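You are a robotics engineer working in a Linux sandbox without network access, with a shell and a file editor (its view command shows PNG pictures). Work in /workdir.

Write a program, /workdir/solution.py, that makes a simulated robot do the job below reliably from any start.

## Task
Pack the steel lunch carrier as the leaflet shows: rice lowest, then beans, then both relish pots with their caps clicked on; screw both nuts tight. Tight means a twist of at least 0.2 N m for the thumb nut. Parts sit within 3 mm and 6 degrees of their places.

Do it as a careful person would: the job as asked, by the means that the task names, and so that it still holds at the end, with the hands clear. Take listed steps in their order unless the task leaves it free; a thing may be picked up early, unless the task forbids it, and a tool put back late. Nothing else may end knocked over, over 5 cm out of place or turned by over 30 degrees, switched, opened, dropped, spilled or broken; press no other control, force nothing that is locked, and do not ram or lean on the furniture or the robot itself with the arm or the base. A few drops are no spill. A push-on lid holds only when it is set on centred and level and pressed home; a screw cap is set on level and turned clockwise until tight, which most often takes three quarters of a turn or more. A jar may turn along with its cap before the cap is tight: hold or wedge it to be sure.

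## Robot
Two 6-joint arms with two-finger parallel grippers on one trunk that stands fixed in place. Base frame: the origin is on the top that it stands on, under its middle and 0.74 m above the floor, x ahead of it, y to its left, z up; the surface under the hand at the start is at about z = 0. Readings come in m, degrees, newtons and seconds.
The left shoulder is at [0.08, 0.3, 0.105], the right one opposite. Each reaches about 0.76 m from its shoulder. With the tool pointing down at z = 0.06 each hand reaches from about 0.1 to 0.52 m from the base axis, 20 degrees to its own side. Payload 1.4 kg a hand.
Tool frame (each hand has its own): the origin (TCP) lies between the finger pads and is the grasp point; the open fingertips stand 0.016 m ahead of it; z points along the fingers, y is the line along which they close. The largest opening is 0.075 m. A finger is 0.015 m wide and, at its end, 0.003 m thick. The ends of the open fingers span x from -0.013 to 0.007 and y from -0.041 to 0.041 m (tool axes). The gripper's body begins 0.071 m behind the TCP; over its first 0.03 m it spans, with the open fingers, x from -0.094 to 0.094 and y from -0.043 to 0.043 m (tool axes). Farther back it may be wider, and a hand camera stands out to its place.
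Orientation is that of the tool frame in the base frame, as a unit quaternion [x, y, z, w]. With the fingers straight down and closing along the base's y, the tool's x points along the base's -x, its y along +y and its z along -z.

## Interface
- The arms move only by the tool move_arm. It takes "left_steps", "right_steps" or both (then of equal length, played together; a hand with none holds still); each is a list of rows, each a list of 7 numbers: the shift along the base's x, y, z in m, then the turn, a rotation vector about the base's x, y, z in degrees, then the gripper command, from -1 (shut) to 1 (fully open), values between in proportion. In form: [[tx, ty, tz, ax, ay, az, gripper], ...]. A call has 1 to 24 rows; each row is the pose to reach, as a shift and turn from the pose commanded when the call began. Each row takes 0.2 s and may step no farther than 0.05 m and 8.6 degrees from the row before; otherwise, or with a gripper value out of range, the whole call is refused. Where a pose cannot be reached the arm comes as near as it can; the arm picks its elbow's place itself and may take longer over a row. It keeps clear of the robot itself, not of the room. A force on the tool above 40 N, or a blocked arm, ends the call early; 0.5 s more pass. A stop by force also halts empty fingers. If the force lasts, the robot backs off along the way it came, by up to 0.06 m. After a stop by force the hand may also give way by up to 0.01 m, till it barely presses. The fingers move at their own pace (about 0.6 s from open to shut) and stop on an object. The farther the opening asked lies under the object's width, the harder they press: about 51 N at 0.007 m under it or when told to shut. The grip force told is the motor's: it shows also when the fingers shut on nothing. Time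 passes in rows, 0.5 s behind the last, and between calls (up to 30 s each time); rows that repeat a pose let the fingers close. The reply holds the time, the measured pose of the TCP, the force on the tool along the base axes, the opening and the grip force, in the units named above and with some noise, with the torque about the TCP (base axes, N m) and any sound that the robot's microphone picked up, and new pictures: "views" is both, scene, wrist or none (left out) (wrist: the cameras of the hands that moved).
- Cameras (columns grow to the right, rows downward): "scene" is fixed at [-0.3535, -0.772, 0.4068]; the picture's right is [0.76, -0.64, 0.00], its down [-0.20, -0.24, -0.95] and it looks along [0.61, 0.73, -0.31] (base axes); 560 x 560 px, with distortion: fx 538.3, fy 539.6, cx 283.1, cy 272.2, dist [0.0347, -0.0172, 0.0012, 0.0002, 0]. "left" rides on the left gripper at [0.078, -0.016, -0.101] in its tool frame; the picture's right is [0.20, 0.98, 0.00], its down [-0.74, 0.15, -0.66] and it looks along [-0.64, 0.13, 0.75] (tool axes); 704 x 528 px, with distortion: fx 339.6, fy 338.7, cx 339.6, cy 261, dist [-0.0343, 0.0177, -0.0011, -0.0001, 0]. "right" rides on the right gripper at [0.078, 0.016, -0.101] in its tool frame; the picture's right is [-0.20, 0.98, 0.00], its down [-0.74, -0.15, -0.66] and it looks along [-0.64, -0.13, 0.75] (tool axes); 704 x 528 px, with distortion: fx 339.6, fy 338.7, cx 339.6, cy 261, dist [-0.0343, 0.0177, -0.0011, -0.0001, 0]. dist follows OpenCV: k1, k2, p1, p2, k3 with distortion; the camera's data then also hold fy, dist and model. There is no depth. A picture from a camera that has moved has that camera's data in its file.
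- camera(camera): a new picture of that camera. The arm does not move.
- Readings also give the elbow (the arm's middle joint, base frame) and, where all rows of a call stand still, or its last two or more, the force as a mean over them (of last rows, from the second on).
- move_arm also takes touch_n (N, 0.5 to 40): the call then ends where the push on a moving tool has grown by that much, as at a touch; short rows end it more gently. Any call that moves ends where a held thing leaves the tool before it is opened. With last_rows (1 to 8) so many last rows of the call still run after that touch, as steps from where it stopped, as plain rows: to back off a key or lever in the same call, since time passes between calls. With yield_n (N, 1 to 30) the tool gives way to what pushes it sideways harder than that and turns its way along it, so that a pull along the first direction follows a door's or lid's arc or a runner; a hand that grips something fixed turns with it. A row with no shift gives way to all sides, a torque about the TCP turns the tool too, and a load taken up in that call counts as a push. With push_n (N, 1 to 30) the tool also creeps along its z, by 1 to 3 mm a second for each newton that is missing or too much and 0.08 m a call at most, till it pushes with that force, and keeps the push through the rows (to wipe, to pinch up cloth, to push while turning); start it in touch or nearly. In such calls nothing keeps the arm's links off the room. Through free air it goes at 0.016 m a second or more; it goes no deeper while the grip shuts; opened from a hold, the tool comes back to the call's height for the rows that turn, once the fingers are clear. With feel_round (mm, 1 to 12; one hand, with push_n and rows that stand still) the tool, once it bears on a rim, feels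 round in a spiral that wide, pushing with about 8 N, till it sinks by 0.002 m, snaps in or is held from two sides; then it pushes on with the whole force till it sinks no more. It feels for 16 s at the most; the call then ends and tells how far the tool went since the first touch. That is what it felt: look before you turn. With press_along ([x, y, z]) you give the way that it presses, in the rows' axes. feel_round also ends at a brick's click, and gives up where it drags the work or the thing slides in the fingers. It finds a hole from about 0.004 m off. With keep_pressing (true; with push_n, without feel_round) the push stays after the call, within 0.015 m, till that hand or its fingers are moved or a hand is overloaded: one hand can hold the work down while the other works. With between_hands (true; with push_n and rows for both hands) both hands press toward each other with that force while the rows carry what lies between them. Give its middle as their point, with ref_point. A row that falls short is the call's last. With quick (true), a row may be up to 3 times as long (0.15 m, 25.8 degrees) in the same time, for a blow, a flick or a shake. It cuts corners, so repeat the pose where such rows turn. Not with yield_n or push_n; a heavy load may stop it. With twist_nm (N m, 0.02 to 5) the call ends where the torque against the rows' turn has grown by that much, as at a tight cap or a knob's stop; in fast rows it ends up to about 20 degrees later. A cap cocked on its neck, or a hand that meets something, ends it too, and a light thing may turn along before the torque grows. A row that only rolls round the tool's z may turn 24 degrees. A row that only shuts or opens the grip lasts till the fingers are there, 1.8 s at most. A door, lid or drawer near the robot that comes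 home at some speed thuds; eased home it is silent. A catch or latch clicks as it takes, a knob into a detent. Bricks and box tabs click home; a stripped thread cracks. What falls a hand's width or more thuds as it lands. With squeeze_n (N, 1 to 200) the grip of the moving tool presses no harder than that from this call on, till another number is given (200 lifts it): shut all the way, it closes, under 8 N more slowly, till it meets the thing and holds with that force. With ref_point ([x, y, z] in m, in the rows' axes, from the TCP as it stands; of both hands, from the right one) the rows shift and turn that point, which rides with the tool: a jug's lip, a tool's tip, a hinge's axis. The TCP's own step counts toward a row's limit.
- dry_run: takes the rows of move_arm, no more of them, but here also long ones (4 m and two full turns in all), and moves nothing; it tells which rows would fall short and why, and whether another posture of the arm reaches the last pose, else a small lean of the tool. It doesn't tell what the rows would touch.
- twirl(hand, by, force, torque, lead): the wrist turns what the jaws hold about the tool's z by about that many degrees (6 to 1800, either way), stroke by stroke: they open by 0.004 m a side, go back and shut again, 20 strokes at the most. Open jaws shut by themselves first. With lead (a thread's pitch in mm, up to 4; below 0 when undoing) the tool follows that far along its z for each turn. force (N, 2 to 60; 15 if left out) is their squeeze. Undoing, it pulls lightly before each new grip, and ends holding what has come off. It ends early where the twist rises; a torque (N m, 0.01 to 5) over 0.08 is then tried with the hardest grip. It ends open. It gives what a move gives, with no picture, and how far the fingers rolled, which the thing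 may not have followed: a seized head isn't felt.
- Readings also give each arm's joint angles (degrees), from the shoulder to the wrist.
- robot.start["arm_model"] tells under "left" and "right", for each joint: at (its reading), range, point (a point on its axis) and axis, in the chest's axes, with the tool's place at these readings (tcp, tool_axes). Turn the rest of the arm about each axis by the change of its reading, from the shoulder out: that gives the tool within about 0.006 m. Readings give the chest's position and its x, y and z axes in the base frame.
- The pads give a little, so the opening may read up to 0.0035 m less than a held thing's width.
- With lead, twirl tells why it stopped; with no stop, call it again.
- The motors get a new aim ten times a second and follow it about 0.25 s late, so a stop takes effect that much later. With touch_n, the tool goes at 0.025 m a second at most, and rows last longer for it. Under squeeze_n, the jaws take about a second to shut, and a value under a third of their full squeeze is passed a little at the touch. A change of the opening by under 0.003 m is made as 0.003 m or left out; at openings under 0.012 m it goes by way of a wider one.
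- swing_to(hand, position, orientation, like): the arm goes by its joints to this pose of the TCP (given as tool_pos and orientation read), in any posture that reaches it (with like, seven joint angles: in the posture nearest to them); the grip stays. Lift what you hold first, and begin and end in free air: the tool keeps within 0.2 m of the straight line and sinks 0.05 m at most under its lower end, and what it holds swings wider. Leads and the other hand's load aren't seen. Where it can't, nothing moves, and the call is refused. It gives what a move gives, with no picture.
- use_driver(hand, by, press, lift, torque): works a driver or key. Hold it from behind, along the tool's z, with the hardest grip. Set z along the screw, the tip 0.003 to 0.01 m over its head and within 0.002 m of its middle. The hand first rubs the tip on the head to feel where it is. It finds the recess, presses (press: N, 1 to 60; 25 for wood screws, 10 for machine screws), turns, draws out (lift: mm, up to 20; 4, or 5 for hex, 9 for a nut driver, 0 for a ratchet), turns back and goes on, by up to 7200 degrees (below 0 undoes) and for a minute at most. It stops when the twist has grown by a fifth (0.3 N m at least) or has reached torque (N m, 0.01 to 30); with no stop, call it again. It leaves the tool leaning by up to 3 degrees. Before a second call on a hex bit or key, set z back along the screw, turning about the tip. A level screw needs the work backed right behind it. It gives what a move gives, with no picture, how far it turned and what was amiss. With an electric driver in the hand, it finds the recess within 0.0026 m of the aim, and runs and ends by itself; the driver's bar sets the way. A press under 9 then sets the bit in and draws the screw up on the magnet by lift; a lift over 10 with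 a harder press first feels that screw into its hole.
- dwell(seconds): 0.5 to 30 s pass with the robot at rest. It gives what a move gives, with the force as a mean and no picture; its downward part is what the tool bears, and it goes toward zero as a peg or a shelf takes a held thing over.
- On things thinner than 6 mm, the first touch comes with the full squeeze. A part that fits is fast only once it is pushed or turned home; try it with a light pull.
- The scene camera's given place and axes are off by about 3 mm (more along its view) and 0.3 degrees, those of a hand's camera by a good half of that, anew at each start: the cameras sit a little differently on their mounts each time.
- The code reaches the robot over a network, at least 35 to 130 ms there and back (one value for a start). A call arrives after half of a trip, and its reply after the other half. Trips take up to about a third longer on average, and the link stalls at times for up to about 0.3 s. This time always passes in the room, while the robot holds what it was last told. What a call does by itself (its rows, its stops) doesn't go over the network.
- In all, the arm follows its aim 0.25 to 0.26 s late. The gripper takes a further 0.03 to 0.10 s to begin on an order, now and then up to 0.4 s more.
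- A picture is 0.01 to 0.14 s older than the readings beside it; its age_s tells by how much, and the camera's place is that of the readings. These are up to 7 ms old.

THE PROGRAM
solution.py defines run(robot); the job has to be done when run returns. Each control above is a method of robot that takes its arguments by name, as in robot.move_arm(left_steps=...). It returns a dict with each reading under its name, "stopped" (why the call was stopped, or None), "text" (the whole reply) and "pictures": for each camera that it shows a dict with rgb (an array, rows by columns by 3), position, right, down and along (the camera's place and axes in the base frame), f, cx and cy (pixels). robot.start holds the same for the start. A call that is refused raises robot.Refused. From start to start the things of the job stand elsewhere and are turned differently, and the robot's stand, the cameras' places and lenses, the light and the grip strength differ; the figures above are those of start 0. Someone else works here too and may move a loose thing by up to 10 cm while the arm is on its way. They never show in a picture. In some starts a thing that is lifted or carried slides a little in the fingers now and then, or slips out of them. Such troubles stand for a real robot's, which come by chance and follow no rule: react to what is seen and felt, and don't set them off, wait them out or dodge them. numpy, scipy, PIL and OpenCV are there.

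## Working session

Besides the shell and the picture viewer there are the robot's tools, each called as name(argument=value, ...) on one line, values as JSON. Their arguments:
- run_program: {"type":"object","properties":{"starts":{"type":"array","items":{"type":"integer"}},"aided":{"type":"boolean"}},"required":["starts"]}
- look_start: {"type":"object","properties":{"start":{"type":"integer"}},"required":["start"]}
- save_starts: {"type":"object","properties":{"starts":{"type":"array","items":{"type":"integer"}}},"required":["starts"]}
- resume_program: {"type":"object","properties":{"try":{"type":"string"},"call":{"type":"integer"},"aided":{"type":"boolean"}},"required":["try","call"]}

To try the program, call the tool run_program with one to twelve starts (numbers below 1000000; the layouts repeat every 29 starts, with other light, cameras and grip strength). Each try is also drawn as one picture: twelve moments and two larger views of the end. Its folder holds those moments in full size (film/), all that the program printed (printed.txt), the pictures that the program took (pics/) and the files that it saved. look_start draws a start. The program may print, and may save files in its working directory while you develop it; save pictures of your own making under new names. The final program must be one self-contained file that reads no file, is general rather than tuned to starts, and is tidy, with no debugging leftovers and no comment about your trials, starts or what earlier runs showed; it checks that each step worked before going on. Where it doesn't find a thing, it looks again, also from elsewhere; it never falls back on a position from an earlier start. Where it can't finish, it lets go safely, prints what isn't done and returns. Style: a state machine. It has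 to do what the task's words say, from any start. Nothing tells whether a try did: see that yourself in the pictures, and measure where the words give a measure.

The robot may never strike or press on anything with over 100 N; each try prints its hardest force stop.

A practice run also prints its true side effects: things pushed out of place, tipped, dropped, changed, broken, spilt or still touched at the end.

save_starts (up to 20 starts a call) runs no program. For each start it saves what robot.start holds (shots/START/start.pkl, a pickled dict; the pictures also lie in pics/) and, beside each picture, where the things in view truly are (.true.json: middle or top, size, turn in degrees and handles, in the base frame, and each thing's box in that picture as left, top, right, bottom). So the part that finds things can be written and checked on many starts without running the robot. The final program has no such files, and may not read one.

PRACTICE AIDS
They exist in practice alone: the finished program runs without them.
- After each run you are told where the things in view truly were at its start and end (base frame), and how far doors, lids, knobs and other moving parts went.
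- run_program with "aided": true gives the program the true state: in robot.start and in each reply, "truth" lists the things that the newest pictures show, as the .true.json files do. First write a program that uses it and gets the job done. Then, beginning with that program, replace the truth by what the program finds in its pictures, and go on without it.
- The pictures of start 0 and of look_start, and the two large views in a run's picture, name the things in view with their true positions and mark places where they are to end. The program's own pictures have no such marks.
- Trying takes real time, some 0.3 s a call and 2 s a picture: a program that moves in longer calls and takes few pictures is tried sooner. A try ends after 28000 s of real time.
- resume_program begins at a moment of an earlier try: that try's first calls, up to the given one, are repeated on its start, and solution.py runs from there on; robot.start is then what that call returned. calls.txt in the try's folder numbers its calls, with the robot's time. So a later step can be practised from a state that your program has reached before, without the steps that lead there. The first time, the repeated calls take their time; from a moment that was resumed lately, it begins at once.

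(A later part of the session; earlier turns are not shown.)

```bash
cd /workdir/dev; cat src/a_geometry.py src/b_shapes.py
```

```text
import copy
import functools
import itertools
from dataclasses import dataclass

import cv2
import numpy as np
from scipy.spatial import ConvexHull
from scipy.spatial.transform import Rotation

DEG = np.pi / 180
X, Y, Z = np.eye(3)


# ---------------------------------------------------------------- rigid motions

def vec(*values):
    return np.array(values, float)


def norm(v):
    return np.linalg.norm(v, axis=-1)


def unit(v):
    return v / (norm(v)[..., None] + 1e-12)


def wrap(angle, period=360.0):
    return (angle + period / 2) % period - period / 2


def rotation(rotvec):
    return cv2.Rodrigues(np.asarray(rotvec, float))[0]


def rotvec(matrix):
    skew = vec(matrix[2, 1] - matrix[1, 2], matrix[0, 2] - matrix[2, 0], matrix[1, 0] - matrix[0, 1]) / 2
    angle = np.arctan2(norm(skew), (np.trace(matrix) - 1) / 2)
    return unit(skew) * angle if angle < 3 else cv2.Rodrigues(np.ascontiguousarray(matrix))[0].ravel()


def pose(position=(0, 0, 0), axes=np.eye(3)):
    T = np.eye(4)
    T[:3, :3], T[:3, 3] = axes, position
    return T


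def tidy_pose(position, axes):
    u, _, vt = np.linalg.svd(np.array(axes, float))
    return pose(position, u @ vt)


def upright(position, yaw=0.0):
    return pose(position, rotation(Z * yaw * DEG))


def inverse(T):
    return pose(-T[:3, 3] @ T[:3, :3], T[:3, :3].T)


def place(T, points):
    return np.asarray(points) @ T[:3, :3].T + T[:3, 3]


def shifted(T, shift):
    return pose(T[:3, 3] + shift, T[:3, :3])


def raised(T, height):
    return shifted(T, Z * height)


def nudged(T, twist):
    """T shifted by twist[:3] and turned about its own origin by twist[3:], along the outer axes."""
    return pose(T[:3, 3] + twist[:3], rotation(twist[3:]) @ T[:3, :3])


def between(A, B):
    """The twist that nudges A onto B."""
    return np.r_[B[:3, 3] - A[:3, 3], rotvec(B[:3, :3] @ A[:3, :3].T)]


def turned_about(point, rotvec_):
    R = rotation(rotvec_)
    return pose(point - R @ point, R)


def yaw_of(T):
    return np.arctan2(T[1, 0], T[0, 0]) / DEG


def tilt_of(T):
    return np.arccos(np.clip(T[2, 2], -1, 1)) / DEG


def heading(v):
    return np.arctan2(v[1], v[0]) / DEG


def picture_pose(picture):
    return tidy_pose(vec(*picture["position"]) * 1000, np.transpose([picture[axis] for axis in ("right", "down", "along")]))


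def read_pose(reply, side):
    return pose(vec(*reply[side + "_tool_pos"]) * 1000, Rotation.from_quat(reply[side + "_orientation"]).as_matrix())


def hand_pose(position, yaw=0.0, pitch=0.0):
    """Fingers down, the camera looking toward yaw; pitch swings the fingers that way too."""
    return pose(position, rotation(Z * yaw * DEG) @ rotation(Y * (180 - pitch) * DEG))


# ---------------------------------------------------------------- arm kinematics

class Chain:
    """One arm's joints, and the calibration that turns motor readings into true poses.

    The calibration holds six joint offsets, a shift and a turn of the arm's foot,
    and a shift and a turn of the camera on its mount.
    """

    SPREAD = np.r_[vec(.7, .5, .5, 6, 3, 3) * DEG, 25, 12, 12, vec(.3, .3, .1) * DEG, .5, .5, .5, vec(.2, .2, .2) * DEG]
    FOOT_PITCH = -0.55 * DEG

    def __init__(self, start, side):
        model = start["arm_model"][side]
        self.real = [i for i, (low, high) in enumerate(model["range"]) if high > low]
        chest = vec(*start["chest position"])
        self.at = np.array(model["at"])[self.real] * DEG
        self.low, self.high = np.array(model["range"])[self.real].T * DEG
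        self.points = (np.array(model["point"])[self.real] + chest) * 1000
        self.axes = unit(np.array(model["axis"])[self.real])
        self.tool = tidy_pose((chest + model["tcp"]) * 1000, np.transpose(model["tool_axes"]))
        self.foot = self.points[0] * vec(1, 1, 0)
        self.mount = inverse(self.tool) @ picture_pose(start["pictures"][side])
        self.calibration = np.zeros(18)

    @staticmethod
    def bend(q):
        """How the joints give under the arm's own weight."""
        return vec(0, 0.3 * np.sin(q[1]), 0.55, 1.25 * np.sin(q[1:4].sum()), 0.95 * np.cos(q[4]), 0) * DEG

    def forward(self, q, true=True):
        """The tool's pose, with the joints' axes and a point on each."""
        T = np.eye(4)
        if true:
            q = q + self.bend(q) + self.calibration[:6]
            T = shifted(turned_about(self.foot, self.calibration[9:12] + Y * self.FOOT_PITCH), self.calibration[6:9])
        axes, points = self.axes.copy(), self.points.copy()
        for i in range(6):
            axes[i], points[i] = T[:3, :3] @ axes[i], place(T, points[i])
            T = T @ turned_about(self.points[i], self.axes[i] * (q[i] - self.at[i]))
        return T @ self.tool, axes, points

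    def tool_pose(self, q, true=True):
        return self.forward(q, true)[0]

    @staticmethod
    def jacobian(point, axes, points):
        return np.r_[np.cross(axes, point - points).T, axes.T]

    def solve(self, goal, q, true=True):
        """Joint angles for a tool pose, heedless of the limits; None where it is out of reach."""
        weight = vec(1, 1, 1, 200, 200, 200)
        for _ in range(30):
            T, axes, points = self.forward(q, true)
            error = between(T, goal) * weight
            if norm(error) < 0.01:
                return q
            J = self.jacobian(T[:3, 3], axes, points) * weight[:, None]
            step = np.linalg.solve(J.T @ J + np.eye(6), J.T @ error)
            q = q + step / max(1, np.abs(step).max() / 0.5)
        return None

    def margin(self, q):
        """Degrees left to the nearest joint limit."""
        return -np.inf if q is None else min((q - self.low).min(), (self.high - q).min()) / DEG

    @property
    def camera_on_tool(self):
        return nudged(self.mount, self.calibration[12:])

    def camera_pose(self, q):
        return self.tool_pose(q) @ self.camera_on_tool

    def camera_jacobian(self, q):
        """How the calibration nudges the camera."""
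        T, axes, points = self.forward(q)
        eye = place(T, self.mount[:3, 3])
        J = np.zeros((6, 18))
        J[:, :6] = self.jacobian(eye, axes, points)
        J[:3, 6:9] = np.eye(3)
        J[:, 9:12] = self.jacobian(eye, np.eye(3), self.foot)
        J[:3, 12:15] = J[3:, 15:] = T[:3, :3]
        return J


# ---------------------------------------------------------------- outlines
# An outline has a row for each sample: point, tangent, the way it faces, tone and tube radius.
# The inside lies left of the tangent; the tone is the colour step from outside to inside.

ANY = vec(0, 0, 0)
BRIGHT = unit(vec(1, 1, 1))
STEEL = unit(vec(1, 0, 0.6))
WHITE = unit(vec(0.5, 0.3, 1))
ORANGE = unit(vec(1, -0.7, -0.9))
RED = unit(vec(0.6, -1, -0.4))
BLUE = unit(vec(-1, -0.2, 0.7))
BLACK = unit(vec(0, -1, -0.3))
NEAR, FAR = (1, 0), (-1, 0)


def samples(points, tangents, tone, swell=0.0, facing=ANY):
    columns = [np.broadcast_to(column, (len(points), 3)) for column in (points, tangents, facing, tone)]
    return np.column_stack(columns + [np.full(len(points), float(swell))])


def ring(radius, z, tone, count, facing=(0, 0), x=0.0, y=0.0, swell=0.0, arc=(0, 360)):
    """A level circle, seen where the way given by facing (outward, upward) points toward the eye."""
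    angles = (arc[0] + (np.arange(count) + 0.5) / count * (arc[1] - arc[0])) * DEG
    out = np.c_[np.cos(angles), np.sin(angles), np.zeros(count)]
    return samples(vec(x, y, z) + radius * out, np.cross(Z, out), tone, swell, facing[0] * out + facing[1] * Z)


def line(a, b, tone, count, swell=0.0, facing=ANY):
    a, b = vec(*a), vec(*b)
    return samples(a + (b - a) * (np.arange(count)[:, None] + 0.5) / count, unit(b - a), tone, swell, facing)


def shaft(a, b, radius, tone, count):
    return np.vstack([line(a, b, tone, count, radius), line(b, a, tone, count, radius)])


def join(*outlines):
    return np.vstack(outlines)


def moved(outline, T):
    return np.c_[place(T, outline[:, :3]), outline[:, 3:6] @ T[:3, :3].T, outline[:, 6:9] @ T[:3, :3].T, outline[:, 9:]]


def lens(half_width, half_height, z, swell, count):
    """An upright ellipse in the plane of x and z, with a round edge."""
    cos, sin = (f((np.arange(count) + 0.5) / count * 2 * np.pi)[:, None] for f in (np.cos, np.sin))
    across, up = X * (half_width - swell), Z * (half_height - swell)
    face = samples(Z * z + across * cos + up * sin, unit(up * cos - across * sin), ANY, swell, -Y)
    return join(face, moved(face, upright((0, 0, 0), 180)))


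def drum(radius, bottom, top, tone, count, x=0.0, y=0.0):
    """The silhouette of an upright cylinder, seen from above."""
    return join(ring(radius, bottom, tone, count, NEAR, x, y), ring(radius, top, tone, count, FAR, x, y),
                shaft((x, y, bottom), (x, y, top), radius, tone, int(count * (top - bottom) / (6 * radius)) + 1))


def box(xs, ys, zs):
    return np.array(list(itertools.product(xs, ys, zs)), float)


def plate(half_length, half_width, corner, middle, tone, spacing):
    """The top edge of a flat plate with round corners."""
    pieces = []
    for quarter, (along, across) in enumerate([(half_length, half_width), (half_width, half_length)] * 2):
        side = line((corner - along, -across, 0), (along - corner, -across, 0), tone, round(2 * along / spacing))
        bend = ring(corner, 0, tone, round(1.6 * corner / spacing), x=along - corner, y=corner - across, arc=(-90, 0))
        points, tangents = (join(side, bend)[:, i:i + 3] @ rotation(Z * quarter * np.pi / 2).T for i in (0, 3))
        pieces.append(samples(points + middle, tangents, tone))
    return join(*pieces)


# ---------------------------------------------------------------- the parts
# Each stands on its origin; x runs along its ears, rods, holes or flat side.

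@dataclass(eq=False)
class Part:
    """A kind of thing. Its round body hides what lies behind; after a turn by period it looks the same.

    The foot holds outlines that show only while it is lifted; unseen holds beads that have no outline;
    screens are boxes, as middle and half size, in its other pieces that hide things.
    """

    name: str
    outline: np.ndarray
    radius: float = 0.0
    height: float = 0.0
    period: float = 0.0
    hollow: bool = False
    least: float = 0.55
    foot: tuple = ()
    unseen: tuple = ()
    screens: tuple = ()

    def beads(self):
        """Small balls along its edges, as rows of middle and radius."""
        beads = np.vstack([np.c_[self.outline[:, :3], np.abs(self.outline[:, 12])], *self.unseen])
        return beads[beads[:, 3] < 10]

    def planes(self):
        """Planes that enclose it."""
        normals = unit(np.vstack([ring(1, 0, ANY, 24, arc=(-7.5, 352.5))[:, :3], Z, -Z]))
        reach = (self.outline[:, :3] @ normals.T + np.abs(self.outline[:, 12:])).max(0)
        return np.c_[normals, -np.r_[reach[:-1], 0]]


SIDES = (-1, 1)
ROD_X, ROD_TOP = 64.0, 168.0
PLATE_TOP = 6.0
SOCKET_X, SOCKET_Y, SOCKET_TOP = 30.0, 71.8, 45.4
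RIM_RADIUS, RIM_TOP = 49.1, 45.3
EAR_BOTTOM = 27.0
SEAT_X, SEAT_TOP = 22.5, 3.0
TIER, LID_SEAT, CAP_SEAT, BAR_SEAT = 48.0, 35.0, 17.6, 150.0
THREAD_START, NUT_SEAT, THREAD_LEAD = 162.0, 155.8, 1.0
BOARD_TOP = 8.0


RIM = join(ring(RIM_RADIUS, 44.5, STEEL, 80, swell=1.2), ring(RIM_RADIUS, 44.5, -WHITE, 80, swell=-1.2))
EARS = join(*[join(ring(7.8, 38.9, ANY, 20, FAR, side * ROD_X, arc=(-50 - 90 * side, 230 - 90 * side)),
                   ring(7.8, EAR_BOTTOM, ANY, 20, NEAR, side * ROD_X, arc=(-50 - 90 * side, 230 - 90 * side)),
                   ring(3.72, 38.9, -BRIGHT, 18, x=side * ROD_X)) for side in SIDES])


def tin_part(name, band):
    outline = join(ring(49.33, 44.5, ANY, 80, (-1, 0.1), swell=0.87), ring(48.1, 44.9, ANY, 80, (1, -0.1)), EARS,
                   ring(50.15, 6.9, band, 40, (1, -0.15)), ring(50.15, 18.8, -band, 40, (1, -0.15)),
                   ring(47.7, 2.2, ANY, 40, (1, -0.3), swell=2.5), shaft((0, 0, 20), (0, 0, 42), 50, ANY, 5))
    return Part(name, outline, 47.3, 44.5, 180, hollow=True, least=0.5,
                screens=[((side * ROD_X, 0, 33), (5.2, 5.2, 5.4)) for side in SIDES])


def cutlery_part(name, tone, head):
    neck = [line((side * 3.2, 0, 82), (side * 3.2, 0, 96), ANY, 4) for side in SIDES]
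    return Part(name, join(shaft((0, 0, 44), (0, 0, 74), 4.8, tone, 14), ring(3.6, 76.4, tone, 16, FAR, swell=1), *neck, head), period=180,
                foot=(shaft((0, 0, 3), (0, 0, 44), 4.8, ANY, 10), ring(4.8, 0, ANY, 24, NEAR)),
                unseen=[(0, 0, z, 4.8) for z in range(5, 44, 6)])


RICE = tin_part("rice tin", unit(vec(1, 0.3, -1)))
BEANS = tin_part("bean tin", RED)
RELISH = tin_part("relish tin", unit(vec(-0.3, -1, 0.7)))
TINS = (RICE, BEANS, RELISH)
LID = Part("lid", join(ring(52.13, 11.9, STEEL, 80), ring(44.4, 11.9, ANY, 60), drum(8.9, 0.8, 10.4, -BRIGHT, 20)),
           51.3, 11.3, hollow=True)
POT = Part("relish pot", join(ring(13.8, 24.5, RED, 36), ring(19, 0, WHITE, 36, NEAR), shaft((0, 0, 0), (0, 0, 17), 19, WHITE, 5),
                              ring(19, 17.6, WHITE, 36, (1, 0.4)), ring(16.3, 23.4, WHITE, 36, (-1, -0.4))), 15, 22)
CAP = Part("cap", drum(18.9, 0, 8.7, ORANGE, 44), 18, 8)
NUT = Part("thumb nut", join(drum(12.7, 4, 16, BLACK, 36), ring(2.9, 16, -BRIGHT, 14)), 11, 15, least=0.45)
GRIP_ENDS = join(*[ring(5.1, z, BLACK, count, (0, 1), swell=1.58, arc=arc)
                   for z, count, arc in ((16.5, 6, (-85, -25)), (16.5, 6, (25, 85)), (-16.5, 8, (110, 250)))])
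HALF_BAR = join(moved(GRIP_ENDS, pose((0, 0, 39.3), rotation(Y * 90 * DEG))), line((-16, 0, 39.3), (16, 0, 39.3), BLACK, 8, 6.67),
                ring(3.59, 5.1, ANY, 18, x=ROD_X), ring(2.58, 5.1, ANY, 12, (1, -0.5), x=26), shaft((26, 0, 18), (26, 0, 29), 3, ANY, 3))
BAR = Part("carrying bar", join(plate(75, 10.1, 0, (0, 0, 5.1), ANY, 5.3), HALF_BAR, moved(HALF_BAR, upright((0, 0, 0), 180))), period=180,
           unseen=[(side * 26, 0, z, 3.5) for side in SIDES for z in range(8, 40, 4)],
           screens=[((0, 0, 2.5), (74.5, 9.6, 2.2)), ((0, 0, 39.3), (16, 4.5, 4.5)), *[((side * 26, 0, 23), (1.6, 1.6, 16)) for side in SIDES]])
SPOON = cutlery_part("spoon", RED, lens(15, 22.6, 118.5, 1.1, 32))
FORK = cutlery_part("fork", BLUE, join(line((-10, 0, 108.4), (10, 0, 108.4), ANY, 6), *[
    join(shaft((side * 9.8, 0, 99), (side * 9.8, 0, 137), 1.3, ANY, 8), line((side * 4, 0, 98.3), (side * 10, 0, 98.3), ANY, 3))
    for side in SIDES]))
CUTLERY = (SPOON, FORK)
FRAME = Part("frame", join(plate(80, 70.5, 20.7, (0, 14.1, 5.1), ANY, 6.1), *[
    join(drum(8.06, 5.1, SOCKET_TOP, tone, 16, side * SOCKET_X, SOCKET_Y),
         ring(5.16, SOCKET_TOP, -BRIGHT, 14, x=side * SOCKET_X, y=SOCKET_Y),
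         shaft((side * ROD_X, 0, 6), (side * ROD_X, 0, 126), 2.95, ANY, 20),
         shaft((side * ROD_X, 0, 126), (side * ROD_X, 0, 155), 2.95, ANY, 12),
         shaft((side * ROD_X, 0, 157), (side * ROD_X, 0, ROD_TOP - 1), 2.8, ANY, 4))
    for side, tone in zip(SIDES, (RED, BLUE))]), period=360)


# ---------------------------------------------------------------- the hand

def hand_bodies(width):
    """Corners of the convex pieces of the hand that its own camera sees."""
    bodies = [box((-98, 6), (-49, 49), (-100, -69)), box((-98, 14), (-26, 26), (-100, -68))]
    levels = [box((back, 7.5), (0, thick), (z,)) for z, back, thick in
              ((15, -7, 2), (-14, -35, 6.5), (-33, -59, 15.5), (-48, -96, 24), (-70, -98, 25))]
    for side, piece in itertools.product(SIDES, zip(levels, levels[1:])):
        bodies.append((np.vstack(piece) + Y * width / 2) * vec(1, side, 1))
    return bodies


@functools.cache
def hand_hulls(width, camera_y):
    """The bounding planes of all pieces of the hand, its wrist and its camera."""
    mount = [box((-76, -12), (-32, 32), (-190, -100)), box((64, 92), (camera_y - 14, camera_y + 14), (-117, -86)),
             np.vstack([box((-14,), (-10, 10), (-126, -104)), box((66,), (camera_y - 9, camera_y + 9), (-120, -100))])]
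    return [np.unique(ConvexHull(corners).equations.round(4), axis=0) for corners in hand_bodies(width) + mount]


def finger_outline(width, camera_side):
    pieces = []
    for side in SIDES:
        edges = [((6.4, 7.0, -9.1), (6.2, 3.0, 13.9), 10), ((6.5, 20.9, -44.1), (6.4, 8.0, -13.1), 20),
                 ((-11.4, -0.2, 7.9), (-47.7, 2.1, -32.1), 22), ((4.4, 0.9, 17.3), (4.4, 0.3, 17.3), 3),
                 ((4.4, 26.5, -57.1), (4.4, 26.4, -52.1), 6) if side == camera_side else
                 ((5.4, 24.1, -65.1), (5.4, 24.0, -51.1), 12)]
        for a, b, count in edges:
            ends = [(vec(*end) + Y * width / 2) * vec(1, side, 1) for end in (a, b)]
            pieces.append(line(*ends[::side], -BRIGHT, count))
    return join(*pieces)
```

```bash
cd /workdir/dev; cat src/g_grips.py src/f_world.py
```

```text
# ---------------------------------------------------------------- choosing a grip

def pinch(point, yaw, pitch, floor):
    """The hand that pinches a part at point, with its fingertips at the height floor."""
    return hand_pose(point, yaw, pitch) @ pose((0, 0, (point[2] - floor - 16.5) / np.cos(pitch * DEG)))


@dataclass
class Grip:
    """Where and how a part is held: the opening before, the widths while held, and its weight."""

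    spots: list
    floor: float
    pitches: tuple
    opening: float
    widths: tuple
    weight: float
    squeeze: float = 200.0
    lift: float = 30.0

    def hands(self, pitches=()):
        return [pinch(point, yaw, pitch, self.floor) for pitch in pitches or self.pitches for point, yaw in self.spots]


def wall_grip(weight):
    spots = [(place(upright((0, 0, 41), side * turn), -side * Y * RIM_RADIUS), side * turn)
             for turn in (12, -12, 24) for side in (1, -1)]
    return Grip(spots, 36, (28, 34, 40), 18, (0.6, 6), weight)


GRIPS = {RICE: wall_grip(2.5), BEANS: wall_grip(2.5), RELISH: wall_grip(1.2),
         LID: Grip([(Z * 6.5, 0)], 2.2, (12, 20, 28, 35), 30, (13, 20), 0.5),
         POT: Grip([(Z * 12, 0)], 8, (0, 5, 35, 30, 40), 45, (33, 40), 0.3, squeeze=25),
         CAP: Grip([(Z * 5.5, 0)], 2, (8, 3, 32, 26), 45, (33, 40), 0.05, squeeze=20),
         BAR: Grip([((-7, 0, 39.4), 0)], 27, (28, 20, 35), 28, (9, 16), 0.9),
         NUT: Grip([(Z * 11, 0)], 4, (20, 16, 24, 12), 33, (21, 28), 0.1, squeeze=30),
         SPOON: Grip([(Z * 120, 0)], 110, (15, 8, 22), 18, (0.3, 12), 0.2, lift=45),
         FORK: Grip([(Z * 120, 0)], 110, (15, 22, 30, 8), 18, (0.3, 12), 0.2, lift=45)}


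def spare_hands(part):
    """Hand poses that serve only to move a part that stands close to the arm's foot."""
    hands = GRIPS[part].hands((0, -12, -17, -22, -27))
    return hands + [shifted(hand, 4 * X) for hand in hands if part in (POT, CAP, NUT)]


def ease(arm, grip, T, obstacles, heights):
    """How far a hand pose, raised to these heights, keeps from the joints' limits, the robot's body and the obstacles."""
    least = 9.0
    for height in heights:
        q = arm.solve(raised(T, height))
        least = min(least, arm.chain.margin(q))
        if least < -6:
            return -np.inf
        gaps = [arm.clearance(raised(T, height), opening, obstacles) for opening in (grip.opening, np.mean(grip.widths))]
        least = min(least, 0.6 * arm.room(q), 1.5 * min(gaps))
    return least - abs(q[5]) / 4


def turns(arm, part, T, hand, obstacles, heights=(0, 30)):
    """The turns that leave a part at pose T the same, each with its ease for this hand pose, the easiest first."""
    poses = [T @ upright((0, 0, 0), turn) for turn in np.arange(0, 360, part.period or 8)]
    rated = [(ease(arm, GRIPS[part], turned @ hand, obstacles, heights), turned) for turned in poses]
    return sorted(rated, key=lambda option: -option[0])


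def drawn_up(arm, part, T, hand, height):
    """The hand that holds a part this high above pose T; cutlery is turned in its hole as far as the joints need."""
    if part not in CUTLERY:
        return arm.eased(raised(T @ hand, height))
    poses = [raised(T @ upright((0, 0, 0), angle) @ hand, height) for angle in (0, 15, -15, 30, -30, 45, -45, 60, -60)]
    return next((above for above in poses if arm.margin(above) > 4), poses[0])


def suited_hands(arm, part, T, obstacles, heights):
    """The hand poses that suit a part's goal nearly as well as any does, the best first."""
    rated = [(min(turns(arm, part, T, hand, obstacles, heights)[0][0], 5.5), hand) for hand in GRIPS[part].hands()]
    rated.sort(key=lambda option: -option[0])
    say('  suited', [(round(e, 1), round(180 - tilt_of(h))) for e, h in rated[:5]])  #D
    return [hand for rating, hand in rated if rating > max(rated[0][0] - 1.5, -2)]


def first_grasp(arm, things, hands, obstacles, failed, least):
    """A thing, turned as it is to be taken, and the first of these hand poses with which the arm gets at it."""
    def fresh(T):
        return all(norm(between(T, old) * vec(1, 1, 1, 60, 60, 60)) > 6 for old in failed)

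    options = []
    for hand, thing in itertools.product(hands, things):
        rated = turns(arm, thing.part, thing.pose, hand, obstacles(thing), (0, 10 if thing.part in (POT, *CUTLERY) else 30))
        options += [(rating, thing, T, hand) for rating, T in rated if fresh(T @ hand)][:3]
        if any(option[0] > 5.5 for option in options):
            break
    options = sorted(options, key=lambda option: -option[0])[:8]
    for spare, (rating, thing, T, hand) in itertools.product((6, 2), options):
        if rating > least and arm.margin(T @ hand) > 0.7 and arm.allows(T @ hand, spare):
            say('  grasp', thing.part.name, rating, T[:3, 3], 'pitch', 180 - tilt_of(hand), 'yaw', wrap(heading((T @ hand)[:3, 1]) - 90))  #D
            thing.pose = T
            return thing, hand
    return None


def widest_arc(arm, nut, hand, obstacles):
    """The first and last yaw of the longest clockwise stroke with this hand pose, for a nut that ends at this point."""
    def free(yaw):
        return ease(arm, GRIPS[NUT], upright(nut, yaw) @ hand, obstacles, (-1, 14)) > 2.5

    run = max([list(run) for usable, run in itertools.groupby(range(220, -140, -5), free) if usable], key=len, default=[])
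    if len(run) < 8:
        raise Trouble("the hand has no room to turn the nut")
    spare = max(len(run) - 25, 0) // 2
    return run[spare], run[-1 - spare]


# ---------------------------------------------------------------- what is known of the room

class World:
    """Both arms, and the things they have seen."""

    VIEWPOINTS = {
        "left": [((210, 314, 130), 0, 0), ((230, 400, 110), 35, 5), ((300, 290, 120), -70, 15), ((200, 200, 130), -20, 0),
                 ((300, 330, 120), 70, -10), ((330, 400, 130), 0, 0), ((330, 200, 130), -20, 0), ((170, 380, 150), 20, 15)],
        "right": [((200, -290, 130), 0, 0), ((210, -370, 100), -10, 0), ((220, -270, 130), 50, 0), ((270, -310, 190), -10, 15),
                  ((220, -300, 130), -60, 10), ((200, -220, 150), 20, 0), ((240, -420, 180), -20, 5)]}
    FRAME_VIEWS = {"left": [((220, 60, 205), -65, 15), ((240, -10, 205), -90, 25), ((250, 130, 170), -80, 5)],
                   "right": [((220, -220, 205), 70, 15), ((170, -110, 205), 25, 15), ((190, -190, 205), 45, 15)]}
    AREAS = {"left": upright((270, 314, BOARD_TOP)), "right": upright((250, -320, BOARD_TOP), 90)}
    MIDDLE = upright((230, -80, 0), -90)
    STOCK = {"left": {LID: 3, RICE: 3}, "right": {CAP: 2, POT: 2, NUT: 2, BAR: 1, SPOON: 1, FORK: 1}}

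    def __init__(self, robot):
        self.left, self.right = Arm(robot, "left"), Arm(robot, "right")
        for arm in (self.left, self.right):
            find_mount(View(robot.start["pictures"][arm.side], arm.chain, arm.q, arm.width))
        self.forget(0)

    def forget(self, attempt):
        """Begin a survey afresh; each new attempt looks from somewhat other places."""
        self.things, self.packed, self.strays, self.surveys, self.floors, self.frame = [], [], [], {}, {}, None
        self.shift = place(upright((0, 0, 15), 130 * attempt), 25 * X) * bool(attempt)

    def obstacles(self, *but):
        clouds = [np.c_[place(thing.pose, thing.part.beads[:, :3]), thing.part.beads[:, 3]] for thing in self.things if thing not in but]
        return np.vstack([np.zeros((0, 4))] + clouds)

    def go(self, arm, goal):
        arm.travel(goal, self.obstacles(arm.load))

    def look(self, arm):
        view = arm.look()
        view.blockers = self.things
        return view

    def look_from(self, arm, viewpoint):
        self.go(arm, arm.leaned(shifted(hand_pose(*viewpoint), self.shift)))
        return self.look(arm)

    def survey(self, arm, reach):
        """Find the things on this arm's side, and calibrate the arm on them."""
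        stock, area, known, views, found = self.STOCK[arm.side], self.AREAS[arm.side], list(self.things), [], []
        for number, viewpoint in enumerate(self.VIEWPOINTS[arm.side]):
            if number >= 3 and len(found) == sum(stock.values()):
                break
            view = self.look_from(arm, viewpoint)
            views.append(view)
            if found:
                line_up(view, found)
                calibrate(views, found, (8, 6, 4, 3, 2), 0.15)
            else:
                found = first_sight(view, next(iter(stock)), area, reach, 3)
            found = sifted(views, found, stock)
            sure = [thing.part for thing in found if support(views, thing) > thing.part.least + 0.15]
            lacking = [part for part, count in stock.items() if sure.count(part) < count]
            found += [thing for part in lacking for thing in spot([view], part, area, reach, stock[part] + 1)]
            found = sifted(views, found, stock)
            self.things[:] = known + found
            calibrate(views, found)
        if len(found) < sum(stock.values()):
            raise Trouble(f"not all parts were found on the {arm.side}")
        self.surveys[arm] = views, found
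        self.floors[arm] = cv2.convexHull(np.array([thing.at[:2] for thing in found], np.float32))
        return views, found

    def survey_board(self):
        views, found = self.survey(self.left, (180, 230))
        tins = [thing for thing in found if thing.part in TINS]
        likeness = [tin_likeness([view for view in views if support([view], tin) > 0.4], tin) for tin in tins]
        parts = max(itertools.permutations(TINS), key=lambda order: sum(like[part] for like, part in zip(likeness, order)))
        for tin, part in zip(tins, parts):
            tin.part, tin.outline = part, part.outline

    def survey_tray(self):
        self.survey(self.right, (150, 170))

    def survey_frame(self, arm):
        """Find the frame, and tie this arm's calibration to it."""
        views, found = self.surveys[arm]
        frame, sightings = None, 0
        for viewpoint in self.FRAME_VIEWS[arm.side]:
            view = self.look_from(arm, viewpoint)
            for seen in spot([view], FRAME, frame.pose if frame else self.MIDDLE, 9 if frame else 110, turn=4 if frame else 28):
                frame = frame or seen
                view.slack[:3] += frame.at - seen.at
                view.update()
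                views.append(view)
                sightings += 1
            if sightings == 2:
                break
        if frame is None:
            raise Trouble("the frame was not found")
        calibrate(views, found + [frame], (6, 4, 3, 2, 2), 0.3)
        if self.frame:
            frame.expected, frame.spread = self.frame.pose, leeway(0.2, 0.2, 0.1, 0.1)
            calibrate(views, found + [frame])
        else:
            self.frame = frame
            self.things.append(frame)
            self.packed.append(frame)
```

```bash
cd /workdir/dev; cat src/h_hands.py
```

```text
# ---------------------------------------------------------------- handling things by sight

class Hands(World):
    """Takes, carries and sets things, each time after a close look that trims the arm."""

    CLOSE = leeway(1.5, 1.5, 0.5, 0.3)
    NEARING = (12, 9, 6, 4, 3, 2, 2)

    def close_look(self, arm):
        view = self.look(arm)
        view.spread = self.CLOSE
        if arm.load:
            self.see_load(arm, view)
        return view

    @staticmethod
    def trim(arm, view):
        arm.trim = view.tool @ inverse(arm.chain.tool_pose(view.q))
        if arm.load:
            arm.load.pose = view.tool @ arm.hold

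    def see_load(self, arm, view):
        """Fit how the load sits in the fingers; that it has slid is believed only where it fits clearly better so."""
        load, held, fits = arm.load, view.tool @ arm.hold, []
        load.outline = join(load.part.outline, *load.part.foot)
        pinched = place(inverse(arm.hold), (0, 0, 5))
        firm, slid = (leeway(0.5, 0.7, 0.5, 0.3), leeway(1, 5, 6, 0.3)) if load.part in CUTLERY else (leeway(0.7, 0.7, 0.7, 1.5), leeway(4, 4, 6, 4))
        for spread, bonus, along in ((firm, 0.06, 0), (slid, 0, 0), (slid, 0, -4), (slid, 0, 4))[:4 if load.part is BAR else 2]:
            load.expect(held @ pose(X * along), spread, pinched)
            fits.append((fit_alone(view, load, self.NEARING) + bonus, load.pose))
        if max(quality for quality, _ in fits) < load.part.least:
            for drop, tip in itertools.product((0, 5, 10), (-8, 0, 8)):
                load.expect(turned_about(view.tool[:3, 3], view.tool[:3, 1] * tip * DEG) @ raised(held, -drop), slid, pinched)
                fits.append((fit_alone(view, load, self.NEARING[1:]) - 0.05, load.pose))
        _, load.pose = max(fits[:1] + [option for option in fits if option[0] > load.part.least], key=lambda option: option[0])
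        arm.hold = inverse(view.tool) @ load.pose
        say('   load', [round(float(q), 2) for q, _ in fits[:2]], len(fits), between(held, load.pose) * D6, arm.width)  #D

    def see_loose(self, arm, thing):
        """Look at a standing thing from close by."""
        view = self.close_look(arm)
        thing.outline = thing.part.outline
        thing.expect(thing.pose, leeway(3, 0.1, 0.05, 8 if thing.part in CUTLERY else 2) if tilt_of(thing.pose) < 0.5 else leeway(3, 2, 2, 2))
        quality = fit([view], thing, self.NEARING)
        say('   loose', quality, between(thing.expected, thing.pose) * D6, view.slack * D6); drawn(view, [thing], f'p{arm.robot.n}')  #D
        if quality < 0.85 * thing.part.least or norm(view.slack[:3]) > 6:
            thing.pose = thing.expected
            raise Lost(f"the {thing.part.name} is not where it was")
        self.trim(arm, view)
        for other in self.things:
            if other not in (thing, *self.packed, *self.strays) and norm(other.at - thing.at) < 170:
                probe = Thing(other.part, other.pose, leeway(3, 0.1, 0.05, 3))
                say('    nb', other.part.name, tally([view], probe)[1] / len(probe.outline), fit_alone(view, Thing(other.part, other.pose, probe.spread), self.NEARING[1:])) if tally([view], probe)[1] > 0.2 * len(probe.outline) else 0  #D
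                if tally([view], probe)[1] > 0.3 * len(probe.outline) and fit_alone(view, probe, self.NEARING[1:]) < 0.33:
                    self.strays.append(other)
                    raise Strayed(f"a {other.part.name} nearby is not where it was")

    def carrier(self, spread):
        """The frame with all that is packed in it, as one thing."""
        top = max(thing.at[2] for thing in self.packed if thing.part in (FRAME, *TINS))
        shown = [thing for thing in self.packed if thing.part is not LID or thing.at[2] > top]
        outline = join(*[moved(thing.outline, inverse(self.frame.pose) @ thing.pose) for thing in shown])
        return Thing(Part("carrier", outline), self.frame.pose, spread)

    def move_carrier(self, T):
        shift = T @ inverse(self.frame.pose)
        for thing in self.packed:
            thing.pose = tidy_pose(place(shift, thing.at), (shift @ thing.pose)[:3, :3])

    def see_carrier(self, arm, base):
        """Look at the carrier, then at the one thing in it that is to bear the load."""
        first, fits = self.close_look(arm), []
        for spread, needed in ((leeway(0.7, 0.05, 0.03, 0.2), 0), (leeway(4, 0.05, 0.03, 4), 0.12)):
            view, carrier = copy.copy(first), self.carrier(spread)
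            adjust([(view, carrier)], self.NEARING)
            hits, count = tally([view], carrier)
            fits.append(((hits + 5) / (count + 20) - needed, view, carrier))
            say('   carrier', fits[-1][0], count, between(self.frame.pose, carrier.pose)[[0, 1, 5]] * D6[[0, 1, 5]], view.slack * D6, chance(view, carrier))  #D
        quality, view, carrier = max(fits, key=lambda option: option[0])
        drawn(view, [carrier] + [arm.load] * bool(arm.load), f'p{arm.robot.n}')  #D
        if quality < 0.25 or norm(view.slack[:3]) > 7:
            raise CarrierLost("the carrier is not where it was")
        self.move_carrier(carrier.pose)
        base.expect(base.pose, leeway(0.5, 0.1, 0.03, 0.3))
        fit_alone(view, base, (4, 3, 2, 2))
        say('   base', between(base.expected, base.pose) * D6)  #D
        self.trim(arm, view)
        return view

    def find_carrier(self, arm):
        """Look for the carrier from the arm's own side, keeping a load upright."""
        pitch = 180 - tilt_of(arm.hold) if arm.load else 25
        side = np.sign(arm.chain.foot[1])
        for x, y in ((240, 190), (300, 160), (200, 230)):
            spot = vec(self.frame.at[0] * 0.3 + x * 0.7, self.frame.at[1] + side * y, 170)
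            try:
                view = self.look_from(arm, (spot, heading(self.frame.at - spot), pitch))
            except Lost:
                raise
            except Trouble:
                continue
            carrier = self.carrier(STANDING)
            shown = carrier.outline[view.unblocked(view.trace(carrier.outline, carrier.pose)[0])]
            view.blockers = [arm.load] if arm.load else []
            found = [Thing(Part("carrier", shown), T) for T, _ in
                     search([view], thinned(shown, 120), carrier.pose, 111, 3, np.arange(-20, 21, 4), most=3)]
            quality, carrier = max([(fit_alone(view, seen, self.NEARING), seen) for seen in found], key=lambda option: option[0], default=(0, None))
            say('  find carrier', quality, carrier and between(self.frame.pose, carrier.pose) * D6); drawn(view, [carrier] * bool(carrier), f'p{arm.robot.n}')  #D
            if quality > 0.4 and tally([view], carrier)[0] > 60:
                return self.move_carrier(carrier.pose)
        raise CarrierLost("the carrier was not found")

    def take(self, arm, thing, hand):
        """Look at a thing from just above, and shut the fingers on it."""
        grip = GRIPS[thing.part]
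        goal = thing.pose @ hand
        arm.move(raised(goal, 12), goal, step=12)
        arm.settle(goal, 0.9)
        if norm(arm.miss(goal)) > 3:
            raise Trouble(f"the fingers do not get round the {thing.part.name}")
        arm.load, arm.widths, arm.hold = thing, grip.widths, inverse(hand)
        arm.grip(0, squeeze_n=grip.squeeze)
        say('  shut', arm.width, arm.reply[arm.side + '_finger_force'], between(goal, arm.pose) * D6)  #D
        arm.hold = pose(place(inverse(arm.pose), goal[:3, 3]) * vec(1, 0, 1)) @ inverse(hand)

    def lift(self, arm, goal):
        arm.force, arm.force_point = Z * GRIPS[arm.load.part].weight, place(arm.hold, Z * 15)
        arm.move(goal, step=10)
        self.close_look(arm)

    @staticmethod
    def let_go(arm):
        """Ease off, open, and rise clear of what was held."""
        thing = arm.load
        arm.relax()
        thing.pose, thing.outline = arm.pose @ arm.hold, thing.part.outline
        arm.grip(GRIPS[thing.part].opening)
        arm.load = None
        arm.move(arm.leaned(raised(arm.pose, 25), 1), step=10)

    def stand(self, arm, spot, hand):
        """Stand the load, taken with this hand pose, at a free spot; one that hangs lower or askew is let down less far."""
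        thing = arm.load
        goal = spot @ hand
        goal = raised(goal, spot[2, 3] + thing.part.beads[:, 2].min() - place(goal @ arm.hold, thing.part.beads[:, :3])[:, 2].min())
        self.go(arm, drawn_up(arm, thing.part, goal @ arm.hold, inverse(arm.hold), GRIPS[thing.part].lift))
        arm.move(raised(goal, 4), step=12)
        arm.move(raised(goal, -3), step=3, touching=True)
        self.let_go(arm)
        thing.pose = upright((*thing.at[:2], spot[2, 3]), yaw_of(thing.pose))

    def free_spot(self, arm, thing, hands):
        """A free spot among the surveyed things where the arm gets at a thing with all these hand poses, turned for the first."""
        area, hull, obstacles = self.AREAS[arm.side], self.floors[arm], self.obstacles(thing)
        spots = [shifted(area, (x, y, 0)) for x in range(-150, 151, 10) for y in range(-150, 151, 10)]
        spots = [T for T in spots if cv2.pointPolygonTest(hull, tuple(T[:2, 3]), False) > 0]
        planes = thing.part.planes[:-2]
        gaps = [(place(inverse(T), obstacles[:, :3]) @ planes[:, :3].T + planes[:, 3]).max(1).min() for T in spots]
        roomy = [T for T, gap in zip(spots, gaps) if gap > min(14, max(gaps) - 1) and gap > 5]
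        options = []
        for T in sorted(roomy, key=lambda T: abs(norm(T[:3, 3] - arm.chain.foot) - 220))[:30]:
            rated = [turns(arm, thing.part, T, hand, obstacles)[0] for hand in hands]
            options.append((min(rating for rating, _ in rated), rated[0][1]))
            if options[-1][0] > 7:
                break
        rating, spot = max(options, key=lambda option: option[0], default=(0, None))
        say('  spot', len(roomy), len(options), rating, spot is not None and spot[:3, 3])  #D
        if rating <= 0:
            raise Trouble(f"there is no free spot for the {thing.part.name}")
        return spot

    def find(self, arm, thing):
        """Look for a thing that was moved or dropped: from here, from above its last place, then from all round."""
        others = [other for other in self.things if other is not thing]
        above = [((*thing.at[:2] + shift, 170), heading(thing.at - arm.chain.foot), 0) for shift in (vec(20, 0), vec(0, 60), vec(0, -60))]
        for number, viewpoint in enumerate([None] + above + self.VIEWPOINTS[arm.side]):
            try:
                view = self.look_from(arm, viewpoint) if viewpoint else self.look(arm)
            except Trouble:
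                continue
            view.blockers = others
            for level in (BOARD_TOP, 0)[:1 + bool(number)]:
                around = upright((*thing.at[:2], level), yaw_of(thing.pose))
                for seen in spot([view], thing.part, around, 120 if number < 4 else 200, 4, 32 if number < 2 else 88):
                    if all(norm(seen.at - other.at) > 20 + 40 * (thing.part in TINS) for other in others):
                        say('  found', thing.part.name, number, level, seen.at, yaw_of(seen.pose), support([view], seen)); drawn(view, [seen], f'p{arm.robot.n}')  #D
                        thing.expect(upright(seen.at, yaw_of(seen.pose)), STANDING)
                        return
        raise Trouble(f"the {thing.part.name} was not found")
```

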